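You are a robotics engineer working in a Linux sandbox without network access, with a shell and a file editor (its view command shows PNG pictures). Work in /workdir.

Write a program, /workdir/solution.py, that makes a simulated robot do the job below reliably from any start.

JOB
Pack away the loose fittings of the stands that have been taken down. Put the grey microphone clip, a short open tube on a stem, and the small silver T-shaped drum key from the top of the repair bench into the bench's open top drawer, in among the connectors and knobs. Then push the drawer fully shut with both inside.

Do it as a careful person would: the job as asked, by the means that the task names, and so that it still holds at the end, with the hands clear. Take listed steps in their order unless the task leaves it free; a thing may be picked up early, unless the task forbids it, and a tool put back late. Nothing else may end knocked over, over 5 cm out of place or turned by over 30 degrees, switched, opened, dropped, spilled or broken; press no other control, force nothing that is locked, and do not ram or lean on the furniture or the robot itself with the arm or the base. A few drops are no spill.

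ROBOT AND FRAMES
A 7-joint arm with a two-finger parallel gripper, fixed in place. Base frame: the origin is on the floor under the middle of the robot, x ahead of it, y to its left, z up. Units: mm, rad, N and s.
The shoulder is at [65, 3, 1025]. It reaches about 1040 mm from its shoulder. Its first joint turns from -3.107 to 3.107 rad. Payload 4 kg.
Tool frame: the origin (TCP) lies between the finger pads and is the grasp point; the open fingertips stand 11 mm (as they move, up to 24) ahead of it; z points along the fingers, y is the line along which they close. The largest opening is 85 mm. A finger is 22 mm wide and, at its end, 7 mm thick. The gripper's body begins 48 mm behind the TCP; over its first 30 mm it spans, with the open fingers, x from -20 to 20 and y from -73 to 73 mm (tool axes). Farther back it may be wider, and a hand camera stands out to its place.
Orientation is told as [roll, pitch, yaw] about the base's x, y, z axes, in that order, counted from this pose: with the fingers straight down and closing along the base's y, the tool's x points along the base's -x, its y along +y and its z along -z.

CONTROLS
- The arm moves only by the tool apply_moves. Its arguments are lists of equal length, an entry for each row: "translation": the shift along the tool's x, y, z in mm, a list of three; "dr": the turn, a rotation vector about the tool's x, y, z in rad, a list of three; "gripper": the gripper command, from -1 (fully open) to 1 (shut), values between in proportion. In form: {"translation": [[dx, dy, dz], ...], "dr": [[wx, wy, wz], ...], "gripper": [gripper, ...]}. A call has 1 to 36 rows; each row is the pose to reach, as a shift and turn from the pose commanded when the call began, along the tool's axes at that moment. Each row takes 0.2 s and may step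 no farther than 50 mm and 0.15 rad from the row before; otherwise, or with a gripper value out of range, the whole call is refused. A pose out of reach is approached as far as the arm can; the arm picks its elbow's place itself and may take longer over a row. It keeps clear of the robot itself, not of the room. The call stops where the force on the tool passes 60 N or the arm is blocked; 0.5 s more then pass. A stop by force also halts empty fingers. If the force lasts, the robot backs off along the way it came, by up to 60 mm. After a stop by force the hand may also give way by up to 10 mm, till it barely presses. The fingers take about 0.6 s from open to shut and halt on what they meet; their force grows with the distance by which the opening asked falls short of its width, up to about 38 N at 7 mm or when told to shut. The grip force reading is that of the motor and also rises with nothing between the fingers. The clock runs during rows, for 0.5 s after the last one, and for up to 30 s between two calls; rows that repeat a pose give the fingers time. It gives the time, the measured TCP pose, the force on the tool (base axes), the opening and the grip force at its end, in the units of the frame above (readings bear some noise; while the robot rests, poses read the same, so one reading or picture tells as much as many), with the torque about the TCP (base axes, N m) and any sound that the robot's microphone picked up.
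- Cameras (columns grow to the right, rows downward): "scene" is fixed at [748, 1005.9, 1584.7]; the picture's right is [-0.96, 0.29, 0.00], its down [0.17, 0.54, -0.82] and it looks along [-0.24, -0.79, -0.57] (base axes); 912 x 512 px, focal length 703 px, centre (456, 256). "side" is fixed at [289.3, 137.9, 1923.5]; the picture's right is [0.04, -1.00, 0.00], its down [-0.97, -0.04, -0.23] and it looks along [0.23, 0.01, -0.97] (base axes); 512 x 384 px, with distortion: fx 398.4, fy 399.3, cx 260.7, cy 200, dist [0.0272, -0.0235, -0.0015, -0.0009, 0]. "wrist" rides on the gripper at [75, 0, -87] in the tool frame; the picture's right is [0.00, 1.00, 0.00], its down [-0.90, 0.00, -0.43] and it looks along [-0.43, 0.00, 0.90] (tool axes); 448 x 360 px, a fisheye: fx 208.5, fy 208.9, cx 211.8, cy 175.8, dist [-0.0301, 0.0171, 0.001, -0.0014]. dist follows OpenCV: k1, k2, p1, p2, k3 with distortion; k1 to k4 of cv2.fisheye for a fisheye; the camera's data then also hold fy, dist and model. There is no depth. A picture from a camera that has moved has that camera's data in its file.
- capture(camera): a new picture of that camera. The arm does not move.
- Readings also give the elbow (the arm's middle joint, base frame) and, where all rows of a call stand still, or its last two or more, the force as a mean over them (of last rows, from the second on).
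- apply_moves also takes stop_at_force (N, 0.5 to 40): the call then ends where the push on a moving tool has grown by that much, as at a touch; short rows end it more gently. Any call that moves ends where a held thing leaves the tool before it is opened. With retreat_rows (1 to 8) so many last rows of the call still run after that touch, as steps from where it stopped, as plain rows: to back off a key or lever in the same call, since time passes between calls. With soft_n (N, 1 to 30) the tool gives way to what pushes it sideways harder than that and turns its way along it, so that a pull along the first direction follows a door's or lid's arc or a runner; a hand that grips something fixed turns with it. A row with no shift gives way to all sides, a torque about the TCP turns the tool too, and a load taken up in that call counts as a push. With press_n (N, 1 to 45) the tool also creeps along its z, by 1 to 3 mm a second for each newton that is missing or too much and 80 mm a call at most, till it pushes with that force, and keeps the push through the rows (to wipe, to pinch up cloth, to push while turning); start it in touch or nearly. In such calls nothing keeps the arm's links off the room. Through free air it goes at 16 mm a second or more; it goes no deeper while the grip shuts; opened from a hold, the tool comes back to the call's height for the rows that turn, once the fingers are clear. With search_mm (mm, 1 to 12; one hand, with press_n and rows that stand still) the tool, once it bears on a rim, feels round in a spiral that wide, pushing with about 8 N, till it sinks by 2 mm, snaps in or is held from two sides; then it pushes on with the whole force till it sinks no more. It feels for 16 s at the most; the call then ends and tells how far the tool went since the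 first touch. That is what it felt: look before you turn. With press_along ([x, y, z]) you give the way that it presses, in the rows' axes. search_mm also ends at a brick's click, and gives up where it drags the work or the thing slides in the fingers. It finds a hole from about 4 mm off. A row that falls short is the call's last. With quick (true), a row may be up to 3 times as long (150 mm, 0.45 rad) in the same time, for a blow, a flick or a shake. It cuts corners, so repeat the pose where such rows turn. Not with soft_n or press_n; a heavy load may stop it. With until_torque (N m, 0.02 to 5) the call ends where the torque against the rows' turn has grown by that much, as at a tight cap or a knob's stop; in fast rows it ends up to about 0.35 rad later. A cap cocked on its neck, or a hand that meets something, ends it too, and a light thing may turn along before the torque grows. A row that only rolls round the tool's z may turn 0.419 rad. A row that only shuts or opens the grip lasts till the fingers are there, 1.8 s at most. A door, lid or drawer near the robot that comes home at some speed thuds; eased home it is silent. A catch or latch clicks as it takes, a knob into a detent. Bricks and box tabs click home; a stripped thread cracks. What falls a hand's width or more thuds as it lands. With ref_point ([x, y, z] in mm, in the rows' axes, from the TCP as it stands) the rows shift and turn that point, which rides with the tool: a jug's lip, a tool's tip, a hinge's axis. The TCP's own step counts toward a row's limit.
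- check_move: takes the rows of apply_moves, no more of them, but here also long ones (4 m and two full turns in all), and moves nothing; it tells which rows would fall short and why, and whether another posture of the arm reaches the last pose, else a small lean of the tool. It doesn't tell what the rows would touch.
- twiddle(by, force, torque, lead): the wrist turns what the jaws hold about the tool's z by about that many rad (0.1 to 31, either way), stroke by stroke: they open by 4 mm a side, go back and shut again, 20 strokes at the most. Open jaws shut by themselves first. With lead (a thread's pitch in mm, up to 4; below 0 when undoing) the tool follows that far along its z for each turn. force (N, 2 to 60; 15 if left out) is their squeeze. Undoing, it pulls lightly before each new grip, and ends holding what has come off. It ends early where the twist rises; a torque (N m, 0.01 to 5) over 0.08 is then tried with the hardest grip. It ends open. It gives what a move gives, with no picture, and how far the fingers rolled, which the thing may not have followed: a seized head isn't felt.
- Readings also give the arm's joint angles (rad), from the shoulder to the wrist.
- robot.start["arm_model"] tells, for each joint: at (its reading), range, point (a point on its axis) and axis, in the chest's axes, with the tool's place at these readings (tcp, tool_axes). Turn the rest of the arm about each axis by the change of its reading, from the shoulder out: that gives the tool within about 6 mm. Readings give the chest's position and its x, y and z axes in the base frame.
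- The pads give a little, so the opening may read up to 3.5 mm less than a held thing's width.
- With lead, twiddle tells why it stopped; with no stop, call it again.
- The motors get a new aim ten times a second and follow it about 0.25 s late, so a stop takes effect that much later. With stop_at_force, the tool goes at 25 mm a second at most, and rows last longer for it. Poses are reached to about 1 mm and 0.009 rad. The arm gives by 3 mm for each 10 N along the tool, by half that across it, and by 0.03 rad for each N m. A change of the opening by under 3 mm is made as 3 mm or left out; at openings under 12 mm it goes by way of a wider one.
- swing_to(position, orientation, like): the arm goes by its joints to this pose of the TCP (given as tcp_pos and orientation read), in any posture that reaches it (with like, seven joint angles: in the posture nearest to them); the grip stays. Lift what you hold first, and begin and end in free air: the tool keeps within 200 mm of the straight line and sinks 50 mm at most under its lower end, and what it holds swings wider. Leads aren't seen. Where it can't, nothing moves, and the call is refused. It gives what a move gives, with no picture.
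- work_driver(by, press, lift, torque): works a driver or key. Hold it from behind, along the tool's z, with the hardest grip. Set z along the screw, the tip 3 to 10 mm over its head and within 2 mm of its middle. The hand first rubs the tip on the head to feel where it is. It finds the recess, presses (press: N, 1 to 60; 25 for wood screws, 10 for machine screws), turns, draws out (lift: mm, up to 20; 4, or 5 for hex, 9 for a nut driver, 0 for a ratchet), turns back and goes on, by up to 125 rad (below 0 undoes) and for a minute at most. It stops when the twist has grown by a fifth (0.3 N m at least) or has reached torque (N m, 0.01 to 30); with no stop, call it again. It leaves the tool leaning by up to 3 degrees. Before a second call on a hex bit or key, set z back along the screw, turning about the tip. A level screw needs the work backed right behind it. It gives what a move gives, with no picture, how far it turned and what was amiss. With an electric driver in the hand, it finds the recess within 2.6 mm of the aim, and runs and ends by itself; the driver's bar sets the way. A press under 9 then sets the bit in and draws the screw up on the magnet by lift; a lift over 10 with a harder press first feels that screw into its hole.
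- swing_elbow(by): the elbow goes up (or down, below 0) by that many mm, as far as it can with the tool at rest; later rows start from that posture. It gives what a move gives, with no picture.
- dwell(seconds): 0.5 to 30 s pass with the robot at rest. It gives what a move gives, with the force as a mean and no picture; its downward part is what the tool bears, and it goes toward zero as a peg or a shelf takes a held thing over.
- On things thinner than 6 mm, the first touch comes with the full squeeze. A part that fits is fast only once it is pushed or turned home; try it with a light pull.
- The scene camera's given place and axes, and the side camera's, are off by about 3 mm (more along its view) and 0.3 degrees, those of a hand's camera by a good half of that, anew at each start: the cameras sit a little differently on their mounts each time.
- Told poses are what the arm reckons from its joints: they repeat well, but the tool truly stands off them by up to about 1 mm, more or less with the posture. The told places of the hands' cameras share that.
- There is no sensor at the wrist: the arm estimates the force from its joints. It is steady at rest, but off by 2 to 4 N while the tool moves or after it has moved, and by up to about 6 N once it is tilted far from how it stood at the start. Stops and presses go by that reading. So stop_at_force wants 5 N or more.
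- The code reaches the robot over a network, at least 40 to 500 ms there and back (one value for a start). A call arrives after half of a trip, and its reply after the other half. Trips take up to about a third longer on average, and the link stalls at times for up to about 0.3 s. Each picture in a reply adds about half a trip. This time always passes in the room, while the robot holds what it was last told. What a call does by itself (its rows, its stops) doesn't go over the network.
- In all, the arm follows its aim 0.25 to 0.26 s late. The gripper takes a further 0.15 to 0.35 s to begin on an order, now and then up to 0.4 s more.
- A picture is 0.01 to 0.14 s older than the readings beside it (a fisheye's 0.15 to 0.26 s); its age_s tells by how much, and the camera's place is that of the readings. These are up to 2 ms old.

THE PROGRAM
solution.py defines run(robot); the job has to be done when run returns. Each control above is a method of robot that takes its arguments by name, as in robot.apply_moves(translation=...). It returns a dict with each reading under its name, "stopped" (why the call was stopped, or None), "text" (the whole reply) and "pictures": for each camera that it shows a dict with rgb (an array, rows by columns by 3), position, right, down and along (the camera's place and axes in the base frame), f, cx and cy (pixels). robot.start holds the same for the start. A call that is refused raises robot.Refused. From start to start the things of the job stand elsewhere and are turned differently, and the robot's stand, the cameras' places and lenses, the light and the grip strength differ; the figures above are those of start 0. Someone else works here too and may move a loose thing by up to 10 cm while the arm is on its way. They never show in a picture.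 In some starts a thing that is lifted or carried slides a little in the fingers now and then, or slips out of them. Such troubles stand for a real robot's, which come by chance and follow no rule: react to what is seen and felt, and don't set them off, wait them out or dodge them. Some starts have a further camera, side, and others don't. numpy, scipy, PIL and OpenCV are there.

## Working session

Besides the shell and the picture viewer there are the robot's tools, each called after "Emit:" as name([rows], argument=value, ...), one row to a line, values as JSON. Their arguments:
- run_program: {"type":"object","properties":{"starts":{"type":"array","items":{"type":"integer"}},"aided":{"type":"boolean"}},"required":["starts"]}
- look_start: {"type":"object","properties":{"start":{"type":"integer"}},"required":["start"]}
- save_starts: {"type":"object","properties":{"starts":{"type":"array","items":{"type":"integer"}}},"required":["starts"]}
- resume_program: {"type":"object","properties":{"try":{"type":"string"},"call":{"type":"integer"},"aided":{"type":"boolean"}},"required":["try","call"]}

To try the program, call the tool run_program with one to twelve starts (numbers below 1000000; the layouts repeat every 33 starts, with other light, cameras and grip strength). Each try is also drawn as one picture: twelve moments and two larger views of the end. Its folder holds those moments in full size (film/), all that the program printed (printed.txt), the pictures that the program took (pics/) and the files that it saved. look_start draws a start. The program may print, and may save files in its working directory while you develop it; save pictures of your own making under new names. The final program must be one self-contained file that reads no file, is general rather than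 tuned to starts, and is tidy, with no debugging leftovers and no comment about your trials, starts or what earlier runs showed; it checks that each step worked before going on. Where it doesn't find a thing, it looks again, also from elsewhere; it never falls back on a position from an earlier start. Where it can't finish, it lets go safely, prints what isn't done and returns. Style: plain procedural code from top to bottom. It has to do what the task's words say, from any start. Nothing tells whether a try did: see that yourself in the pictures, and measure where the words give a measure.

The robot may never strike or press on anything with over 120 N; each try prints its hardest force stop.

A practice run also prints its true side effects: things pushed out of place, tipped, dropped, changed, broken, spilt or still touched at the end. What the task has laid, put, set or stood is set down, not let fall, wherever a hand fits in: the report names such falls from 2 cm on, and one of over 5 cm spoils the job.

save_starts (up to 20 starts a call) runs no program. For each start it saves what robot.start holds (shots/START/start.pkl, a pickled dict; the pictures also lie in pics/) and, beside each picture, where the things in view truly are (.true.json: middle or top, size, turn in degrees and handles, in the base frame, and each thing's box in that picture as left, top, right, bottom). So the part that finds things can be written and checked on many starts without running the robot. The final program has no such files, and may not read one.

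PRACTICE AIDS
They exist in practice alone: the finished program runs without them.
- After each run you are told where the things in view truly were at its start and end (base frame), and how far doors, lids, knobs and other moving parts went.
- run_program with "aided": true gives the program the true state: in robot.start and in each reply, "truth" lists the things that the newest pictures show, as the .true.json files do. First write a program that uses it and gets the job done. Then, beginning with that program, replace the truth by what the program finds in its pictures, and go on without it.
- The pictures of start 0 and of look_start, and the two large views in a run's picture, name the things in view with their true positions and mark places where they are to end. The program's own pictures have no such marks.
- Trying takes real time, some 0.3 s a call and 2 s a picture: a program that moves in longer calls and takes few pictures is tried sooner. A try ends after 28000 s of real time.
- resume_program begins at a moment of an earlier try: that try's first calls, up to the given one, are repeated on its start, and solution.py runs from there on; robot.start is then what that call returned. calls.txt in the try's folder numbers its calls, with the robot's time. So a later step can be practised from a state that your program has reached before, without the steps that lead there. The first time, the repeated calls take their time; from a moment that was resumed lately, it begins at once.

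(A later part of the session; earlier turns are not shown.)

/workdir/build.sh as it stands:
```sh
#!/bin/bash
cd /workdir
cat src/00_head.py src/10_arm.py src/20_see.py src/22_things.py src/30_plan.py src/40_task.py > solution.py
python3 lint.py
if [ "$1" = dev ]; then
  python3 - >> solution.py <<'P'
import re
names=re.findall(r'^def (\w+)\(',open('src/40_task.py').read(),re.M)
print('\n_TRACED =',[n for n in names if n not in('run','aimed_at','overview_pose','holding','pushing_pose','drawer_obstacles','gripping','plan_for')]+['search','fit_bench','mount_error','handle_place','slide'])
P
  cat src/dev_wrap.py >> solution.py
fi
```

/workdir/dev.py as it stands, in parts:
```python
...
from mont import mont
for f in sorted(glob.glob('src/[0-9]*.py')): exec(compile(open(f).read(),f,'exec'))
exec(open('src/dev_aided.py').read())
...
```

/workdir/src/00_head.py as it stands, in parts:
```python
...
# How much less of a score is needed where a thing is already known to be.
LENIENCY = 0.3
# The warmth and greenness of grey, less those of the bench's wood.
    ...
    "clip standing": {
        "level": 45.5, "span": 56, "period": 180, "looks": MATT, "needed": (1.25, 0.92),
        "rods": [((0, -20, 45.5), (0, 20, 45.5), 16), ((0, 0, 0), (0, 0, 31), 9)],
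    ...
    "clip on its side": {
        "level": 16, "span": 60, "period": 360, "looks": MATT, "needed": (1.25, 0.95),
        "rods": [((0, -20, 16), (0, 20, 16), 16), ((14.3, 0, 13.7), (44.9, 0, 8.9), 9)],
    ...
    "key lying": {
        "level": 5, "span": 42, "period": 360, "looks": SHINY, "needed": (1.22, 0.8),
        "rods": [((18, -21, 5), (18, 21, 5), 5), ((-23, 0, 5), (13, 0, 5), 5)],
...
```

View /workdir/v/a.png

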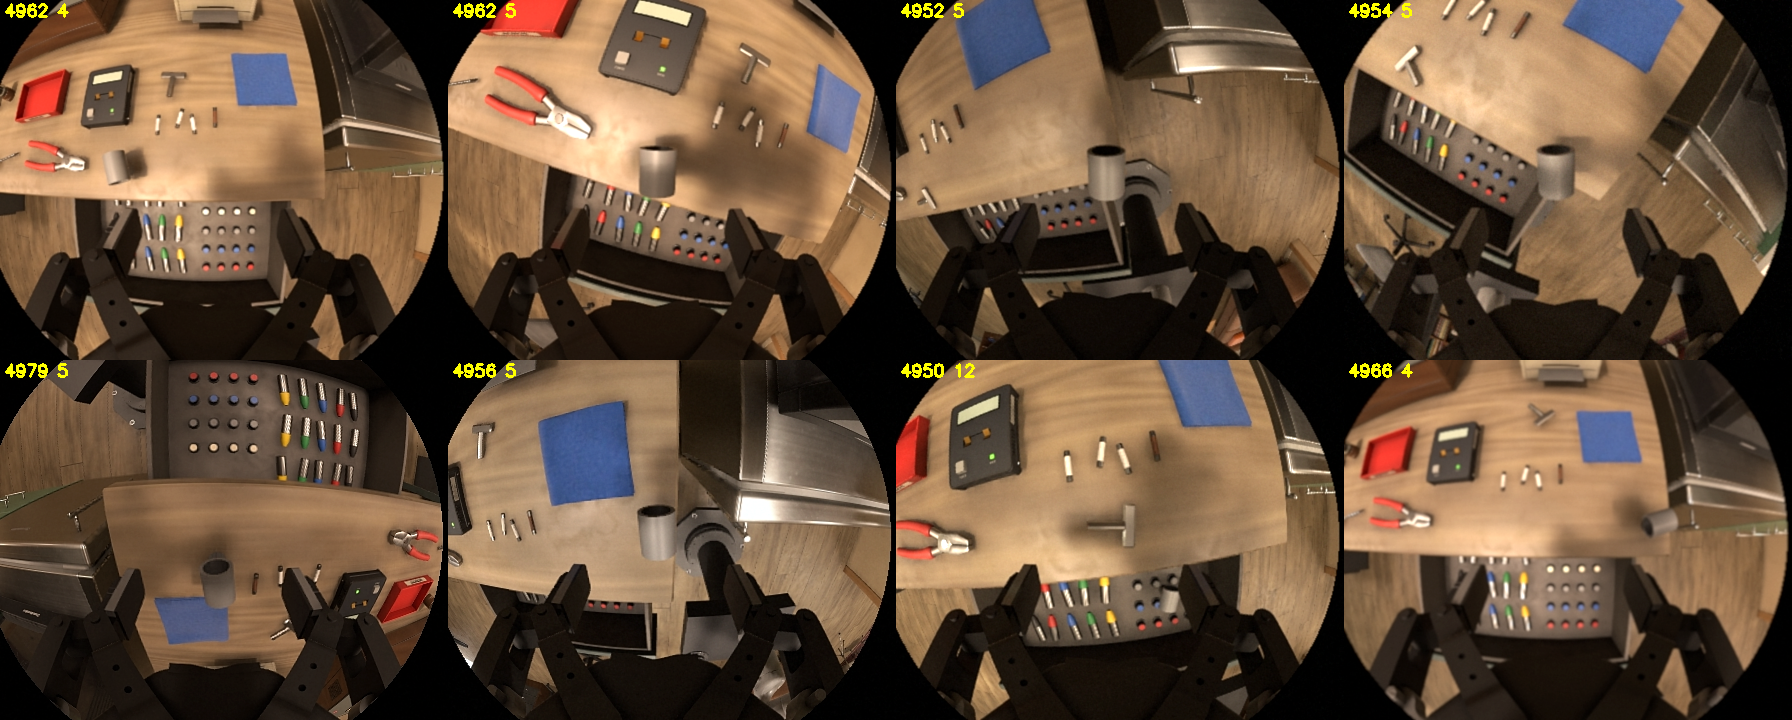

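```bash
cd /workdir && sed -i 's/"needed": (1.25, 0.92)/"needed": (1.17, 0.92)/; s/"needed": (1.25, 0.95)/"needed": (1.22, 0.95)/; s/"needed": (1.22, 0.8)/"needed": (1.19, 0.8)/' src/00_head.py && sed -i 's/LENIENCY = 0.3/LENIENCY = 0.25/' src/00_head.py && ./build.sh && grep -n -B3 "^# ------" solution.py | head -60; sed -n 1,85p solution.py; cat lint.py; python3 -m pyflakes solution.py 2>&1 | head -3; grep -n "open(\|pickle\|truth\|import" solution.py
```

```text
unused: []
long lines: [] lines 1089
85-MAP_HALF = 500
86-
87-
88:# ---------------------------------------------------------------- geometry
--
165-    return np.vstack(points)
166-
167-
168:# ---------------------------------------------------------------- the arm
--
292-
293-
294-
295:# ---------------------------------------------------------------- pictures
--
365-    return plan[..., :3] - (np.float32(cv2.medianBlur(levels, int(61 / step) | 1)) - 49.5) / 35
366-
367-
368:# ---------------------------------------------------------------- finding the bench and its drawer
--
486-    return mask
487-
488-
489:# ---------------------------------------------------------------- finding the things
--
619-    likeness = np.array(edges[1:]) @ edges[0]
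620-    return likeness.argmax() if likeness.max() > 0.3 else np.inf
621-
622:# ---------------------------------------------------------------- choosing grasps and places
--
783-    return None
784-
785-
786:# ---------------------------------------------------------------- getting to know the place
--
846-    return True
847-
848-
849:# ---------------------------------------------------------------- packing a thing away
--
1025-    return False
1026-
1027-
1028:# ---------------------------------------------------------------- shutting the drawer
--
1062-    return False
1063-
1064-
1065:# ---------------------------------------------------------------- the job
"""Put the microphone clip and the drum key into the open bench drawer and push it shut.

The work is planned in the bench's frame: the origin is on the floor under the bench's front edge,
at the drawer's middle; u points into the bench, v to its left, z up. Lengths are in mm.
A hand pose is [u, v, z, heading, lean]: heading is the direction of the hand's camera side, lean
is how far the fingers point that way from straight down. The fingers always close level.
"""
from functools import cache
from itertools import product
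from operator import itemgetter

import cv2
import numpy as np
from scipy import fft, ndimage
from scipy.optimize import least_squares
from scipy.spatial.transform import Rotation

# The furniture's measures. The drawer's, along u, count from the face of its front panel.
BENCH_Z, UNDERSIDE_Z, BENCH_END_V = 900.0, 862.0, -260.0
PANEL_Z, PANEL_U, PANEL_V = 852.0, 18.0, 232.0
WALL_Z, FLOOR_Z, INNER_U, INNER_V, OUTER_V = 836.0, 724.0, 26.0, 210.0, 218.0
HANDLE_Z, HANDLE_U, HANDLE_RADIUS = 797.0, -34.0, 3.5
SHUT_FACE_U = 12.0
CONTENTS_HEIGHT = 20.0
BENCH_AREA = (-10, 330, -270, 220)

# The appliances behind and beside the working part of the bench: (u0, u1, v0, v1, top).
APPLIANCES = [(312, 500, -500, 500, 990), (230, 500, -500, -315, 1160)]

# Short pieces of the furniture's edges, and the drawer's gaudy contents: (kind of mark, u, v, z).
BENCH_MARKS = ([("u", 0, v, z) for v in range(-220, 400, 75) for z in (BENCH_Z, UNDERSIDE_Z)]
               + [("v", u, BENCH_END_V, BENCH_Z) for u in range(40, 300, 75)])
DRAWER_MARKS = ([("u", u, v, z) for v in range(-175, 176, 70)
                 for u, z in ((0, PANEL_Z), (PANEL_U, PANEL_Z), (INNER_U, WALL_Z), (INNER_U + 2, FLOOR_Z))]
                + [("v", u, side * v, z) for u in (65, 135) for side in (1, -1)
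                   for v, z in ((INNER_V, WALL_Z), (OUTER_V, WALL_Z), (INNER_V, FLOOR_Z))]
                + [("green", PANEL_U / 2, v, PANEL_Z) for v in range(-175, 176, 70)]
                + [("bar", HANDLE_U, v, HANDLE_Z) for v in (-20, 20)]
                + [("specks", u, v, FLOOR_Z + 12) for u in (90, 160) for v in range(-140, 141, 70)])
# The score of these marks from which on the bench counts as found.
BENCH_ENOUGH = 30.0

# Beside a thing's outline: what edges, colour and standing out count, (within it, around it).
MATT = [(0.0, 0.0), (-1.4, 0.2), (0.85, 0.0)]
SHINY = [(0.45, 0.0), (-0.25, 0.23), (0.5, -0.67)]
# How much less of a score is needed where a thing is already known to be.
LENIENCY = 0.25
# The warmth and greenness of grey, less those of the bench's wood.
GREY = np.float32([-0.28, -0.05])

# The cost of a grasp that serves for a short, low move, but for carrying only as a last resort.
POOR_GRIP = 8
# The hand's leans to choose from, in degrees, each with its cost.
LEANS = {0: 0, 10: 0.7, 18: 1.3, 25: 1.7, 31: 2.2, 37: 2.6, 43: 3, 50: POOR_GRIP, 56: POOR_GRIP + 1}

# Each way in which a thing can rest: the level and half size of its pattern, the turn in degrees
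# after which it looks the same, the score needed (on the bench, as new in the drawer), its rods
# (end, end, radius) and its grips (x, y, z, closing direction, width, height of the fingertips, cost).
RESTS = {
    "clip standing": {
        "level": 45.5, "span": 56, "period": 180, "looks": MATT, "needed": (1.17, 0.92),
        "rods": [((0, -20, 45.5), (0, 20, 45.5), 16), ((0, 0, 0), (0, 0, 31), 9)],
        "grips": [(0, 0, 45.5, 0, 32, 27, 0), (0, 0, 45.5, np.pi / 2, 40, 27, POOR_GRIP)]},
    "clip on its side": {
        "level": 16, "span": 60, "period": 360, "looks": MATT, "needed": (1.22, 0.95),
        "rods": [((0, -20, 16), (0, 20, 16), 16), ((14.3, 0, 13.7), (44.9, 0, 8.9), 9)],
        "grips": [(5, 0, 16, np.pi / 2, 40, 3, 0), (33, 0, 11, np.pi / 2, 18, 2, 1)]},
    "clip on its end": {
        "level": 20, "span": 60, "period": 360, "looks": MATT, "needed": (1.4, 1.35),
        "rods": [((0, 0, 0), (0, 0, 40), 16), ((14.5, 0, 20), (45.5, 0, 20), 9)],
        "grips": [(0, 0, 28, np.pi / 2, 32, 18, 0)]},
    "key lying": {
        "level": 5, "span": 42, "period": 360, "looks": SHINY, "needed": (1.19, 0.8),
        "rods": [((18, -21, 5), (18, 21, 5), 5), ((-23, 0, 5), (13, 0, 5), 5)],
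        "grips": [(-3, 0, 5, np.pi / 2, 10, 0.5, 3), (18, 0, 5, np.pi / 2, 42, 0.5, 0),
                  (0, 0, 5, 0, 46, 0.5, 1)]},
}
THINGS = {"microphone clip": ["clip standing", "clip on its side", "clip on its end"], "drum key": ["key lying"]}

FULL_OPENING = 85.0
CARRY_HEIGHT = 42.0
STAND_OFF = 75.0
VIEW_DISTANCE = 190.0
TRAVEL_Z = 1010.0
MAP_HALF = 500
import ast,builtins,sys
src=open(sys.argv[1] if len(sys.argv)>1 else 'solution.py').read();t=ast.parse(src)
top=set(dir(builtins))
for n in t.body:
    if isinstance(n,ast.FunctionDef): top.add(n.name)
    elif isinstance(n,(ast.Import,ast.ImportFrom)): top|={(a.asname or a.name).split('.')[0] for a in n.names}
    else: top|={x.id for x in ast.walk(n) if isinstance(x,ast.Name) and isinstance(x.ctx,ast.Store)}
used=set()
for n in t.body:
    loc={x.id for x in ast.walk(n) if isinstance(x,ast.Name) and isinstance(x.ctx,ast.Store)}|{x.arg for x in ast.walk(n) if isinstance(x,ast.arg)}|{x.name for x in ast.walk(n) if isinstance(x,(ast.FunctionDef,ast.ExceptHandler))}
    for x in ast.walk(n):
        if isinstance(x,ast.Name) and isinstance(x.ctx,ast.Load):
            used.add(x.id)
            if x.id not in top|loc: print('UNDEFINED',x.id,'line',x.lineno)
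print('unused:',sorted(top-set(dir(builtins))-used-{'run'}))
print('long lines:',[i+1 for i,l in enumerate(src.split('\n')) if len(l)>115][:10],'lines',src.count('\n'))
python3.13: No module named pyflakes
8:from functools import cache
9:from itertools import product
10:from operator import itemgetter
12:import cv2
13:import numpy as np
14:from scipy import fft, ndimage
15:from scipy.optimize import least_squares
16:from scipy.spatial.transform import Rotation
```

```bash
cd /workdir && python3 - <<'E'
import glob
for f in sorted(glob.glob('src/[0-9]*.py')):
    s=open(f).read().strip('\n')+'\n'
    open(f,'w').write(s if '00_head' in f else '\n\n'+s)
s=open('src/00_head.py').read()
s=s.replace('''# Beside a thing's outline: what edges, colour and standing out count, (within it, around it).
''','''# A thing's score is the fit of its outline plus three more clues: edges, distance from grey, and
# standing out from the ground. Their weights are given as (within the thing, around it).
''')
open('src/00_head.py','w').write(s)
E
./build.sh && python3 -c "import solution" && grep -c "" solution.py && python3 - <<'E'
import re
s=open('/workdir/solution.py').read()
print('triple blanks',len(re.findall(r'\n{4,}',s)),'trailing ws',len(re.findall(r' +\n',s)))
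E
md5sum solution.py
```

```text
unused: []
long lines: [] lines 1090
1090
triple blanks 0 trailing ws 0
6f3aa6fdb17964aa423e4d765120df4f  solution.py
```

Emit:
run_program(starts=[6603,6605,6608,6611,6613,6614,6617,6618,6619,6620,6622,6623], aided=false)

```text
start 6603: the program ran to its end; ended at 252 s after 86 calls; force stops 0; side effects: none; picture: runs/023_start6603/film.png
truly, at the start (base frame, mm): microphone clip middle [634.0, 238.0, 931.0], turned -152.0 degrees; top bench drawer top [550.0, 380.0, 724.0], turned -90.0 degrees; drum key middle [751.0, 356.0, 905.0], turned 22.0 degrees; top bench drawer middle [483.0, 380.0, 758.0], slid to 250.0 (shut 0.0, open 400.0); ceramic fuse middle [635.0, 334.0, 903.0], turned -79.0 degrees; spare knob middle [350.0, 320.0, 732.0], turned 102.0 degrees; spare knob middle [350.0, 285.0, 732.0], turned 35.0 degrees; spare knob middle [350.0, 250.0, 732.0], turned -113.0 degrees; cable connector middle [366.0, 378.0, 733.0], turned 6.0 degrees; ceramic fuse middle [646.0, 302.0, 903.0], turned -89.0 degrees; ceramic fuse middle [636.0, 389.0, 903.0], turned 90.0 degrees; spare knob middle [395.0, 320.0, 732.0], turned -159.0 degrees; spare knob middle [395.0, 285.0, 732.0], turned 179.0 degrees; spare knob middle [350.0, 215.0, 732.0], turned 125.0 degrees; ceramic fuse middle [645.0, 355.0, 903.0], turned 76.0 degrees; spare knob middle [395.0, 250.0, 732.0], turned -28.0 degrees
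truly, at the end (base frame, mm): microphone clip middle [652.0, 440.0, 755.0], turned 180.0 degrees; drum key middle [667.0, 332.0, 729.0], turned 89.0 degrees; top bench drawer middle [733.0, 380.0, 758.0], slid to -0.0 (shut 0.0, open 400.0); ceramic fuse middle [636.0, 389.0, 903.0], turned 90.0 degrees; ceramic fuse middle [635.0, 334.0, 903.0], turned -79.0 degrees; ceramic fuse middle [645.0, 355.0, 903.0], turned 76.0 degrees; ceramic fuse middle [646.0, 302.0, 903.0], turned -89.0 degrees; fuse checker power button middle [658.0, 500.0, 927.0], slid to -0.0 (shut 0.0, open 2.0); fuse checker middle [690.0, 480.0, 914.0], turned -90.0 degrees; pliers middle [582.0, 600.0, 908.0], turned -100.0 degrees; cable connector middle [616.0, 378.0, 733.0], turned 6.0 degrees; spare knob middle [600.0, 320.0, 733.0], turned 102.0 degrees; cable connector middle [616.0, 418.0, 733.0], turned 6.0 degrees; bench rag middle [719.0, 219.0, 902.0], its own corners [[673.0, 167.0, 901.0], [677.0, 165.0, 902.0], [678.0, 168.0, 903.0], [674.0, 169.0, 905.0]], 27% lying open; spare knob middle [600.0, 285.0, 733.0], turned 35.0 degrees; cable connector middle [616.0, 458.0, 733.0], turned 7.0 degrees
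truly, parts that move: top bench drawer slides from 0 (shut) to 400 (open) mm: 250 at the start, -0 to 250 on the way, -0 at the end; fuse checker power button slides from 0 (shut) to 2 (open) mm: -0 at the start, -0 to -0 on the way, -0 at the end; label printer print button slides from 0 (shut) to 2 (open) mm: -0 at the start, -0 to -0 on the way, -0 at the end; label printer power button slides from 0 (shut) to 2 (open) mm: -0 at the start, -0 to -0 on the way, -0 at the end; label printer lid turns from 0 (shut) to 100 (open) degrees: -0 at the start, -0 to -0 on the way, -0 at the end; valve tester power switch turns from 0 (shut) to 24 (open) degrees: -0 at the start, -0 to -0 on the way, -0 at the end
Done: the clip and the key are in the drawer, and it is shut.

start 6605: the program ran to its end; ended at 248 s after 90 calls; force stops 0; side effects: none; picture: runs/023_start6605/film.png
truly, at the start (base frame, mm): microphone clip middle [708.0, 159.0, 931.0], turned 45.0 degrees; top bench drawer top [650.0, 280.0, 724.0], turned -90.0 degrees; drum key middle [821.0, 262.0, 905.0], turned -159.0 degrees; top bench drawer middle [583.0, 280.0, 758.0], slid to 250.0 (shut 0.0, open 400.0)
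truly, at the end (base frame, mm): microphone clip middle [767.0, 167.0, 755.0], turned -1.0 degrees; drum key middle [769.0, 233.0, 729.0], turned 91.0 degrees; top bench drawer middle [833.0, 280.0, 758.0], slid to -0.0 (shut 0.0, open 400.0); ceramic fuse middle [736.0, 289.0, 903.0], turned 90.0 degrees; ceramic fuse middle [735.0, 234.0, 903.0], turned -79.0 degrees; ceramic fuse middle [745.0, 255.0, 903.0], turned 76.0 degrees; ceramic fuse middle [746.0, 202.0, 903.0], turned -89.0 degrees; fuse checker power button middle [758.0, 400.0, 927.0], slid to -0.0 (shut 0.0, open 2.0); fuse checker middle [790.0, 380.0, 914.0], turned -90.0 degrees; pliers middle [682.0, 500.0, 908.0], turned -100.0 degrees; cable connector middle [716.0, 278.0, 733.0], turned 6.0 degrees; spare knob middle [700.0, 220.0, 733.0], turned 102.0 degrees; cable connector middle [716.0, 318.0, 733.0], turned 6.0 degrees; bench rag middle [819.0, 119.0, 902.0], its own corners [[773.0, 67.0, 901.0], [777.0, 65.0, 902.0], [778.0, 68.0, 903.0], [774.0, 69.0, 905.0]], 27% lying open; spare knob middle [700.0, 185.0, 733.0], turned 35.0 degrees; cable connector middle [716.0, 358.0, 733.0], turned 7.0 degrees
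truly, parts that move: top bench drawer slides from 0 (shut) to 400 (open) mm: 250 at the start, -0 to 250 on the way, -0 at the end; fuse checker power button slides from 0 (shut) to 2 (open) mm: -0 at the start, -0 to -0 on the way, -0 at the end; label printer print button slides from 0 (shut) to 2 (open) mm: -0 at the start, -0 to -0 on the way, -0 at the end; label printer power button slides from 0 (shut) to 2 (open) mm: -0 at the start, -0 to -0 on the way, -0 at the end; label printer lid turns from 0 (shut) to 100 (open) degrees: -0 at the start, -0 to -0 on the way, -0 at the end
Done: the clip and the key are in the drawer, and it is shut.

start 6608: the program ran to its end; ended at 272 s after 105 calls; force stops 0; side effects: none; picture: runs/023_start6608/film.png
truly, at the start (base frame, mm): microphone clip middle [802.0, 217.0, 931.0], turned -113.0 degrees; top bench drawer top [600.0, 280.0, 724.0], turned -90.0 degrees; drum key middle [602.0, 110.0, 905.0], turned -15.0 degrees; top bench drawer middle [533.0, 280.0, 758.0], slid to 250.0 (shut 0.0, open 400.0); bench rag middle [769.0, 119.0, 902.0], its own corners [[723.0, 67.0, 901.0], [727.0, 65.0, 902.0], [728.0, 68.0, 903.0], [724.0, 69.0, 905.0]], 27% lying open; ceramic fuse middle [696.0, 202.0, 903.0], turned -89.0 degrees; spare knob middle [445.0, 115.0, 732.0], turned -175.0 degrees; spare knob middle [490.0, 115.0, 732.0], turned 97.0 degrees; spare knob middle [400.0, 115.0, 732.0], turned 125.0 degrees; spare knob middle [535.0, 115.0, 732.0], turned 32.0 degrees
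truly, at the end (base frame, mm): microphone clip middle [717.0, 169.0, 755.0], turned -180.0 degrees; drum key middle [716.0, 237.0, 729.0], turned 88.0 degrees; top bench drawer middle [783.0, 280.0, 758.0], slid to -0.0 (shut 0.0, open 400.0); ceramic fuse middle [686.0, 289.0, 903.0], turned 90.0 degrees; ceramic fuse middle [685.0, 234.0, 903.0], turned -79.0 degrees; ceramic fuse middle [695.0, 255.0, 903.0], turned 76.0 degrees; ceramic fuse middle [696.0, 202.0, 903.0], turned -89.0 degrees; fuse checker power button middle [708.0, 400.0, 927.0], slid to -0.0 (shut 0.0, open 2.0); fuse checker middle [740.0, 380.0, 914.0], turned -90.0 degrees; pliers middle [632.0, 500.0, 908.0], turned -100.0 degrees; cable connector middle [666.0, 278.0, 733.0], turned 6.0 degrees; spare knob middle [650.0, 220.0, 733.0], turned 102.0 degrees; cable connector middle [666.0, 318.0, 733.0], turned 6.0 degrees; bench rag middle [769.0, 119.0, 902.0], its own corners [[723.0, 67.0, 901.0], [727.0, 65.0, 902.0], [728.0, 68.0, 903.0], [724.0, 69.0, 905.0]], 27% lying open; spare knob middle [650.0, 185.0, 733.0], turned 35.0 degrees; cable connector middle [666.0, 358.0, 733.0], turned 7.0 degrees
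truly, parts that move: top bench drawer slides from 0 (shut) to 400 (open) mm: 250 at the start, -0 to 250 on the way, -0 at the end; fuse checker power button slides from 0 (shut) to 2 (open) mm: -0 at the start, -0 to -0 on the way, -0 at the end; label printer power button slides from 0 (shut) to 2 (open) mm: -0 at the start, -0 to -0 on the way, -0 at the end; label printer print button slides from 0 (shut) to 2 (open) mm: -0 at the start, -0 to -0 on the way, -0 at the end; label printer lid turns from 0 (shut) to 100 (open) degrees: -0 at the start, -0 to -0 on the way, -0 at the end; valve tester power switch turns from 0 (shut) to 24 (open) degrees: -0 at the start, -0 to -0 on the way, -0 at the end
Done: the clip and the key are in the drawer, and it is shut.

start 6611: the program ran to its end; ended at 254 s after 90 calls; force stops 0; side effects: none; picture: runs/023_start6611/film.png
truly, at the start (base frame, mm): microphone clip middle [652.0, 110.0, 931.0], turned 18.0 degrees; top bench drawer top [650.0, 230.0, 724.0], turned -90.0 degrees; drum key middle [644.0, 278.0, 905.0], turned 23.0 degrees; top bench drawer middle [583.0, 230.0, 758.0], slid to 250.0 (shut 0.0, open 400.0)
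truly, at the end (base frame, mm): microphone clip middle [768.0, 118.0, 755.0], turned 0.0 degrees; drum key middle [768.0, 184.0, 729.0], turned 90.0 degrees; top bench drawer middle [833.0, 230.0, 758.0], slid to -0.0 (shut 0.0, open 400.0); ceramic fuse middle [736.0, 239.0, 903.0], turned 90.0 degrees; ceramic fuse middle [735.0, 184.0, 903.0], turned -79.0 degrees; ceramic fuse middle [745.0, 205.0, 903.0], turned 76.0 degrees; ceramic fuse middle [746.0, 152.0, 903.0], turned -89.0 degrees; fuse checker power button middle [758.0, 350.0, 927.0], slid to -0.0 (shut 0.0, open 2.0); fuse checker middle [790.0, 330.0, 914.0], turned -90.0 degrees; pliers middle [682.0, 450.0, 908.0], turned -100.0 degrees; cable connector middle [716.0, 228.0, 733.0], turned 6.0 degrees; spare knob middle [700.0, 170.0, 733.0], turned 102.0 degrees; cable connector middle [716.0, 268.0, 733.0], turned 6.0 degrees; bench rag middle [819.0, 69.0, 902.0], its own corners [[773.0, 17.0, 901.0], [777.0, 15.0, 902.0], [778.0, 18.0, 903.0], [774.0, 19.0, 905.0]], 27% lying open; spare knob middle [700.0, 135.0, 733.0], turned 35.0 degrees; cable connector middle [716.0, 308.0, 733.0], turned 7.0 degrees
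truly, parts that move: top bench drawer slides from 0 (shut) to 400 (open) mm: 250 at the start, -0 to 250 on the way, -0 at the end; fuse checker power button slides from 0 (shut) to 2 (open) mm: -0 at the start, -0 to -0 on the way, -0 at the end
Done: the clip and the key are in the drawer, and it is shut.

start 6613: the program ran to its end; ended at 288 s after 103 calls; force stops 0; side effects: none; picture: runs/023_start6613/film.png
truly, at the start (base frame, mm): microphone clip middle [692.0, 142.0, 931.0], turned -24.0 degrees; top bench drawer top [600.0, 330.0, 724.0], turned -90.0 degrees; drum key middle [595.0, 264.0, 905.0], turned 127.0 degrees; top bench drawer middle [533.0, 330.0, 758.0], slid to 250.0 (shut 0.0, open 400.0)
truly, at the end (base frame, mm): microphone clip middle [702.0, 389.0, 755.0], turned -15.0 degrees; drum key middle [718.0, 282.0, 729.0], turned 91.0 degrees; top bench drawer middle [783.0, 330.0, 758.0], slid to -0.0 (shut 0.0, open 400.0); ceramic fuse middle [686.0, 339.0, 903.0], turned 90.0 degrees; ceramic fuse middle [685.0, 284.0, 903.0], turned -79.0 degrees; ceramic fuse middle [695.0, 305.0, 903.0], turned 76.0 degrees; ceramic fuse middle [696.0, 252.0, 903.0], turned -89.0 degrees; fuse checker power button middle [708.0, 450.0, 927.0], slid to -0.0 (shut 0.0, open 2.0); fuse checker middle [740.0, 430.0, 914.0], turned -90.0 degrees; pliers middle [632.0, 550.0, 908.0], turned -100.0 degrees; cable connector middle [666.0, 328.0, 733.0], turned 6.0 degrees; spare knob middle [650.0, 270.0, 733.0], turned 102.0 degrees; cable connector middle [666.0, 368.0, 733.0], turned 6.0 degrees; cable connector middle [666.0, 408.0, 733.0], turned 7.0 degrees; spare knob middle [650.0, 235.0, 733.0], turned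 35.0 degrees; bench rag middle [769.0, 169.0, 902.0], its own corners [[723.0, 117.0, 901.0], [727.0, 115.0, 902.0], [728.0, 118.0, 903.0], [724.0, 119.0, 905.0]], 27% lying open
truly, parts that move: top bench drawer slides from 0 (shut) to 400 (open) mm: 250 at the start, -0 to 250 on the way, -0 at the end; fuse checker power button slides from 0 (shut) to 2 (open) mm: -0 at the start, -0 to -0 on the way, -0 at the end; label printer print button slides from 0 (shut) to 2 (open) mm: -0 at the start, -0 to -0 on the way, -0 at the end; label printer power button slides from 0 (shut) to 2 (open) mm: -0 at the start, -0 to -0 on the way, -0 at the end
The drum key isn't in the fingers; looking for it again.
Done: the clip and the key are in the drawer, and it is shut.

start 6614: the program ran to its end; ended at 245 s after 90 calls; force stops 0; side effects: none; picture: runs/023_start6614/film.png
truly, at the start (base frame, mm): microphone clip middle [682.0, -5.0, 931.0], turned -112.0 degrees; top bench drawer top [650.0, 230.0, 724.0], turned -90.0 degrees; drum key middle [825.0, 219.0, 905.0], turned -74.0 degrees; top bench drawer middle [583.0, 230.0, 758.0], slid to 250.0 (shut 0.0, open 400.0)
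truly, at the end (base frame, mm): microphone clip middle [751.0, 291.0, 755.0], turned -180.0 degrees; drum key middle [747.0, 192.0, 729.0], turned 17.0 degrees; top bench drawer middle [833.0, 230.0, 758.0], slid to -0.0 (shut 0.0, open 400.0); ceramic fuse middle [736.0, 239.0, 903.0], turned 90.0 degrees; ceramic fuse middle [735.0, 184.0, 903.0], turned -79.0 degrees; ceramic fuse middle [745.0, 205.0, 903.0], turned 76.0 degrees; ceramic fuse middle [746.0, 152.0, 903.0], turned -89.0 degrees; fuse checker power button middle [758.0, 350.0, 927.0], slid to -0.0 (shut 0.0, open 2.0); fuse checker middle [790.0, 330.0, 914.0], turned -90.0 degrees; pliers middle [682.0, 450.0, 908.0], turned -100.0 degrees; cable connector middle [716.0, 228.0, 733.0], turned 6.0 degrees; spare knob middle [700.0, 170.0, 733.0], turned 102.0 degrees; cable connector middle [716.0, 268.0, 733.0], turned 6.0 degrees; cable connector middle [716.0, 308.0, 733.0], turned 7.0 degrees; spare knob middle [700.0, 135.0, 733.0], turned 35.0 degrees; bench rag middle [819.0, 69.0, 902.0], its own corners [[773.0, 17.0, 901.0], [777.0, 15.0, 902.0], [778.0, 18.0, 903.0], [774.0, 19.0, 905.0]], 27% lying open
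truly, parts that move: top bench drawer slides from 0 (shut) to 400 (open) mm: 250 at the start, -0 to 250 on the way, -0 at the end; fuse checker power button slides from 0 (shut) to 2 (open) mm: -0 at the start, -0 to -0 on the way, -0 at the end; label printer print button slides from 0 (shut) to 2 (open) mm: -0 at the start, -0 to -0 on the way, -0 at the end; label printer power button slides from 0 (shut) to 2 (open) mm: -0 at the start, -0 to -0 on the way, -0 at the end; label printer lid turns from 0 (shut) to 100 (open) degrees: -0 at the start, -0 to -0 on the way, -0 at the end; valve tester power switch turns from 0 (shut) to 24 (open) degrees: -0 at the start, -0 to -0 on the way, -0 at the end
Done: the clip and the key are in the drawer, and it is shut.

start 6617: the program ran to its end; ended at 251 s after 89 calls; force stops 0; side effects: none; picture: runs/023_start6617/film.png
truly, at the start (base frame, mm): microphone clip middle [732.0, 131.0, 931.0], turned -106.0 degrees; top bench drawer top [650.0, 330.0, 724.0], turned -90.0 degrees; drum key middle [643.0, 311.0, 905.0], turned -16.0 degrees; top bench drawer middle [583.0, 330.0, 758.0], slid to 250.0 (shut 0.0, open 400.0)
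truly, at the end (base frame, mm): microphone clip middle [767.0, 217.0, 755.0], turned 180.0 degrees; drum key middle [769.0, 285.0, 729.0], turned 90.0 degrees; top bench drawer middle [833.0, 330.0, 758.0], slid to -0.0 (shut 0.0, open 400.0); ceramic fuse middle [736.0, 339.0, 903.0], turned 90.0 degrees; ceramic fuse middle [735.0, 284.0, 903.0], turned -79.0 degrees; ceramic fuse middle [745.0, 305.0, 903.0], turned 76.0 degrees; ceramic fuse middle [746.0, 252.0, 903.0], turned -89.0 degrees; fuse checker power button middle [758.0, 450.0, 927.0], slid to -0.0 (shut 0.0, open 2.0); fuse checker middle [790.0, 430.0, 914.0], turned -90.0 degrees; pliers middle [682.0, 550.0, 908.0], turned -100.0 degrees; cable connector middle [716.0, 328.0, 733.0], turned 6.0 degrees; spare knob middle [700.0, 270.0, 733.0], turned 102.0 degrees; cable connector middle [716.0, 368.0, 733.0], turned 6.0 degrees; bench rag middle [819.0, 169.0, 902.0], its own corners [[773.0, 117.0, 901.0], [777.0, 115.0, 902.0], [778.0, 118.0, 903.0], [774.0, 119.0, 905.0]], 27% lying open; spare knob middle [700.0, 235.0, 733.0], turned 35.0 degrees; cable connector middle [716.0, 408.0, 733.0], turned 7.0 degrees
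truly, parts that move: top bench drawer slides from 0 (shut) to 400 (open) mm: 250 at the start, -0 to 250 on the way, -0 at the end; fuse checker power button slides from 0 (shut) to 2 (open) mm: -0 at the start, -0 to -0 on the way, -0 at the end; label printer print button slides from 0 (shut) to 2 (open) mm: -0 at the start, -0 to -0 on the way, -0 at the end; label printer power button slides from 0 (shut) to 2 (open) mm: -0 at the start, -0 to -0 on the way, -0 at the end
Done: the clip and the key are in the drawer, and it is shut.

start 6618: the program ran to its end; ended at 220 s after 88 calls; force stops 0; side effects: none; picture: runs/023_start6618/film.png
truly, at the start (base frame, mm): microphone clip middle [588.0, 323.0, 931.0], turned 161.0 degrees; top bench drawer top [600.0, 230.0, 724.0], turned -90.0 degrees; drum key middle [767.0, 195.0, 905.0], turned 8.0 degrees; top bench drawer middle [533.0, 230.0, 758.0], slid to 250.0 (shut 0.0, open 400.0)
truly, at the end (base frame, mm): microphone clip middle [717.0, 117.0, 755.0], turned -180.0 degrees; drum key middle [718.0, 182.0, 729.0], turned 90.0 degrees; top bench drawer middle [783.0, 230.0, 758.0], slid to -0.0 (shut 0.0, open 400.0); ceramic fuse middle [686.0, 239.0, 903.0], turned 90.0 degrees; ceramic fuse middle [685.0, 184.0, 903.0], turned -79.0 degrees; ceramic fuse middle [695.0, 205.0, 903.0], turned 76.0 degrees; ceramic fuse middle [696.0, 152.0, 903.0], turned -89.0 degrees; fuse checker power button middle [708.0, 350.0, 927.0], slid to -0.0 (shut 0.0, open 2.0); fuse checker middle [740.0, 330.0, 914.0], turned -90.0 degrees; pliers middle [632.0, 450.0, 908.0], turned -100.0 degrees; cable connector middle [666.0, 228.0, 733.0], turned 6.0 degrees; spare knob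 middle [650.0, 170.0, 733.0], turned 102.0 degrees; cable connector middle [666.0, 268.0, 733.0], turned 6.0 degrees; cable connector middle [666.0, 308.0, 733.0], turned 7.0 degrees; bench rag middle [769.0, 69.0, 902.0], its own corners [[723.0, 17.0, 901.0], [727.0, 15.0, 902.0], [728.0, 18.0, 903.0], [724.0, 19.0, 905.0]], 27% lying open; spare knob middle [650.0, 135.0, 733.0], turned 35.0 degrees
truly, parts that move: top bench drawer slides from 0 (shut) to 400 (open) mm: 250 at the start, -0 to 250 on the way, -0 at the end; fuse checker power button slides from 0 (shut) to 2 (open) mm: -0 at the start, -0 to -0 on the way, -0 at the end; label printer power button slides from 0 (shut) to 2 (open) mm: -0 at the start, -0 to -0 on the way, -0 at the end; label printer print button slides from 0 (shut) to 2 (open) mm: -0 at the start, -0 to -0 on the way, -0 at the end; label printer lid turns from 0 (shut) to 100 (open) degrees: -0 at the start, -0 to -0 on the way, -0 at the end; valve tester power switch turns from 0 (shut) to 24 (open) degrees: -0 at the start, -0 to -0 on the way, -0 at the end
Done: the clip and the key are in the drawer, and it is shut.

start 6619: the program ran to its end; ended at 247 s after 89 calls; force stops 0; side effects: none; picture: runs/023_start6619/film.png
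truly, at the start (base frame, mm): microphone clip middle [661.0, 248.0, 931.0], turned 122.0 degrees; top bench drawer top [650.0, 280.0, 724.0], turned -90.0 degrees; drum key middle [814.0, 231.0, 905.0], turned -144.0 degrees; top bench drawer middle [583.0, 280.0, 758.0], slid to 250.0 (shut 0.0, open 400.0); spare knob middle [450.0, 115.0, 732.0], turned 125.0 degrees; spare knob middle [495.0, 115.0, 732.0], turned -175.0 degrees; spare knob middle [540.0, 115.0, 732.0], turned 97.0 degrees; spare knob middle [450.0, 150.0, 732.0], turned -113.0 degrees; spare knob middle [495.0, 150.0, 732.0], turned -28.0 degrees; ceramic fuse middle [746.0, 202.0, 903.0], turned -89.0 degrees; spare knob middle [540.0, 150.0, 732.0], turned 179.0 degrees; spare knob middle [585.0, 115.0, 732.0], turned 32.0 degrees; ceramic fuse middle [735.0, 234.0, 903.0], turned -79.0 degrees; spare knob middle [450.0, 185.0, 732.0], turned 35.0 degrees; spare knob middle [495.0, 185.0, 732.0], turned 179.0 degrees; spare knob middle [585.0, 150.0, 732.0], turned 166.0 degrees
truly, at the end (base frame, mm): microphone clip middle [724.0, 169.0, 755.0], turned 90.0 degrees; drum key middle [769.0, 234.0, 729.0], turned 91.0 degrees; top bench drawer middle [833.0, 280.0, 758.0], slid to -0.0 (shut 0.0, open 400.0); ceramic fuse middle [736.0, 289.0, 903.0], turned 90.0 degrees; ceramic fuse middle [735.0, 234.0, 903.0], turned -79.0 degrees; ceramic fuse middle [745.0, 255.0, 903.0], turned 76.0 degrees; ceramic fuse middle [746.0, 202.0, 903.0], turned -89.0 degrees; fuse checker power button middle [758.0, 400.0, 927.0], slid to -0.0 (shut 0.0, open 2.0); fuse checker middle [790.0, 380.0, 914.0], turned -90.0 degrees; pliers middle [682.0, 500.0, 908.0], turned -100.0 degrees; cable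 connector middle [716.0, 278.0, 733.0], turned 6.0 degrees; spare knob middle [700.0, 220.0, 733.0], turned 102.0 degrees; cable connector middle [716.0, 318.0, 733.0], turned 6.0 degrees; bench rag middle [819.0, 119.0, 902.0], its own corners [[773.0, 67.0, 901.0], [777.0, 65.0, 902.0], [778.0, 68.0, 903.0], [774.0, 69.0, 905.0]], 27% lying open; spare knob middle [700.0, 185.0, 733.0], turned 35.0 degrees; cable connector middle [716.0, 358.0, 733.0], turned 7.0 degrees
truly, parts that move: top bench drawer slides from 0 (shut) to 400 (open) mm: 250 at the start, -0 to 250 on the way, -0 at the end; fuse checker power button slides from 0 (shut) to 2 (open) mm: -0 at the start, -0 to -0 on the way, -0 at the end; label printer power button slides from 0 (shut) to 2 (open) mm: -0 at the start, -0 to -0 on the way, -0 at the end; label printer print button slides from 0 (shut) to 2 (open) mm: -0 at the start, -0 to -0 on the way, -0 at the end; label printer lid turns from 0 (shut) to 100 (open) degrees: -0 at the start, -0 to -0 on the way, -0 at the end
Done: the clip and the key are in the drawer, and it is shut.

start 6620: the program ran to its end; ended at 234 s after 87 calls; force stops 0; side effects: none; picture: runs/023_start6620/film.png
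truly, at the start (base frame, mm): microphone clip middle [748.0, 243.0, 931.0], turned -176.0 degrees; top bench drawer top [600.0, 280.0, 724.0], turned -90.0 degrees; drum key middle [628.0, 359.0, 905.0], turned 46.0 degrees; top bench drawer middle [533.0, 280.0, 758.0], slid to 250.0 (shut 0.0, open 400.0)
truly, at the end (base frame, mm): microphone clip middle [706.0, 422.0, 755.0], turned -179.0 degrees; drum key middle [718.0, 236.0, 729.0], turned 90.0 degrees; top bench drawer middle [783.0, 280.0, 758.0], slid to -0.0 (shut 0.0, open 400.0); ceramic fuse middle [686.0, 289.0, 903.0], turned 90.0 degrees; ceramic fuse middle [685.0, 234.0, 903.0], turned -79.0 degrees; ceramic fuse middle [695.0, 255.0, 903.0], turned 76.0 degrees; ceramic fuse middle [696.0, 202.0, 903.0], turned -89.0 degrees; fuse checker power button middle [708.0, 400.0, 927.0], slid to -0.0 (shut 0.0, open 2.0); fuse checker middle [740.0, 380.0, 914.0], turned -90.0 degrees; pliers middle [632.0, 500.0, 908.0], turned -100.0 degrees; cable connector middle [666.0, 278.0, 733.0], turned 6.0 degrees; spare knob middle [650.0, 220.0, 733.0], turned 102.0 degrees; cable connector middle [666.0, 318.0, 733.0], turned 6.0 degrees; bench rag middle [769.0, 119.0, 902.0], its own corners [[723.0, 67.0, 901.0], [727.0, 65.0, 902.0], [728.0, 68.0, 903.0], [724.0, 69.0, 905.0]], 27% lying open; spare knob middle [650.0, 185.0, 733.0], turned 35.0 degrees; cable connector middle [666.0, 358.0, 733.0], turned 7.0 degrees
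truly, parts that move: top bench drawer slides from 0 (shut) to 400 (open) mm: 250 at the start, -0 to 250 on the way, -0 at the end; fuse checker power button slides from 0 (shut) to 2 (open) mm: -0 at the start, -0 to -0 on the way, -0 at the end; label printer print button slides from 0 (shut) to 2 (open) mm: -0 at the start, -0 to -0 on the way, -0 at the end; label printer power button slides from 0 (shut) to 2 (open) mm: -0 at the start, -0 to -0 on the way, -0 at the end; label printer lid turns from 0 (shut) to 100 (open) degrees: -0 at the start, -0 to -0 on the way, -0 at the end
Done: the clip and the key are in the drawer, and it is shut.

start 6622: the program ran to its end; ended at 292 s after 106 calls; force stops 0; side effects: none; picture: runs/023_start6622/film.png
truly, at the start (base frame, mm): microphone clip middle [798.0, 301.0, 931.0], turned -177.0 degrees; top bench drawer top [650.0, 330.0, 724.0], turned -90.0 degrees; drum key middle [660.0, 351.0, 905.0], turned 109.0 degrees; top bench drawer middle [583.0, 330.0, 758.0], slid to 250.0 (shut 0.0, open 400.0)
truly, at the end (base frame, mm): microphone clip middle [769.0, 220.0, 755.0], turned -1.0 degrees; drum key middle [749.0, 298.0, 729.0], turned 0.0 degrees; top bench drawer middle [833.0, 330.0, 758.0], slid to -0.0 (shut 0.0, open 400.0); ceramic fuse middle [736.0, 339.0, 903.0], turned 90.0 degrees; ceramic fuse middle [735.0, 284.0, 903.0], turned -79.0 degrees; ceramic fuse middle [745.0, 305.0, 903.0], turned 76.0 degrees; ceramic fuse middle [746.0, 252.0, 903.0], turned -89.0 degrees; fuse checker power button middle [758.0, 450.0, 927.0], slid to -0.0 (shut 0.0, open 2.0); fuse checker middle [790.0, 430.0, 914.0], turned -90.0 degrees; pliers middle [682.0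, 550.0, 908.0], turned -100.0 degrees; cable connector middle [716.0, 328.0, 733.0], turned 6.0 degrees; spare knob middle [700.0, 270.0, 733.0], turned 102.0 degrees; cable connector middle [716.0, 368.0, 733.0], turned 6.0 degrees; bench rag middle [819.0, 169.0, 902.0], its own corners [[773.0, 117.0, 901.0], [777.0, 115.0, 902.0], [778.0, 118.0, 903.0], [774.0, 119.0, 905.0]], 27% lying open; spare knob middle [700.0, 235.0, 733.0], turned 35.0 degrees; cable connector middle [716.0, 408.0, 733.0], turned 7.0 degrees
truly, parts that move: top bench drawer slides from 0 (shut) to 400 (open) mm: 250 at the start, -0 to 250 on the way, -0 at the end; fuse checker power button slides from 0 (shut) to 2 (open) mm: -0 at the start, -0 to -0 on the way, -0 at the end; label printer power button slides from 0 (shut) to 2 (open) mm: -0 at the start, -0 to -0 on the way, -0 at the end; label printer print button slides from 0 (shut) to 2 (open) mm: -0 at the start, -0 to -0 on the way, -0 at the end; label printer lid turns from 0 (shut) to 100 (open) degrees: -0 at the start, -0 to -0 on the way, -0 at the end
Done: the clip and the key are in the drawer, and it is shut.

start 6623: the program ran to its end; ended at 233 s after 89 calls; force stops 0; side effects: none; picture: runs/023_start6623/film.png
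truly, at the start (base frame, mm): microphone clip middle [639.0, 75.0, 931.0], turned -44.0 degrees; top bench drawer top [650.0, 230.0, 724.0], turned -90.0 degrees; drum key middle [670.0, 316.0, 905.0], turned -21.0 degrees; top bench drawer middle [583.0, 230.0, 758.0], slid to 250.0 (shut 0.0, open 400.0)
truly, at the end (base frame, mm): microphone clip middle [753.0, 290.0, 755.0], turned -30.0 degrees; drum key middle [768.0, 184.0, 729.0], turned 89.0 degrees; top bench drawer middle [833.0, 230.0, 758.0], slid to -0.0 (shut 0.0, open 400.0); ceramic fuse middle [736.0, 239.0, 903.0], turned 90.0 degrees; ceramic fuse middle [735.0, 184.0, 903.0], turned -79.0 degrees; ceramic fuse middle [745.0, 205.0, 903.0], turned 76.0 degrees; ceramic fuse middle [746.0, 152.0, 903.0], turned -89.0 degrees; fuse checker power button middle [758.0, 350.0, 927.0], slid to -0.0 (shut 0.0, open 2.0); fuse checker middle [790.0, 330.0, 914.0], turned -90.0 degrees; pliers middle [682.0, 450.0, 908.0], turned -100.0 degrees; cable connector middle [716.0, 228.0, 733.0], turned 6.0 degrees; spare knob middle [700.0, 170.0, 733.0], turned 102.0 degrees; cable connector middle [716.0, 268.0, 733.0], turned 6.0 degrees; bench rag middle [819.0, 69.0, 902.0], its own corners [[773.0, 17.0, 901.0], [777.0, 15.0, 902.0], [778.0, 18.0, 903.0], [774.0, 19.0, 905.0]], 27% lying open; spare knob middle [700.0, 135.0, 733.0], turned 35.0 degrees; cable connector middle [716.0, 308.0, 733.0], turned 7.0 degrees
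truly, parts that move: top bench drawer slides from 0 (shut) to 400 (open) mm: 250 at the start, -0 to 250 on the way, -0 at the end; fuse checker power button slides from 0 (shut) to 2 (open) mm: -0 at the start, -0 to -0 on the way, -0 at the end
Done: the clip and the key are in the drawer, and it is shut.
```

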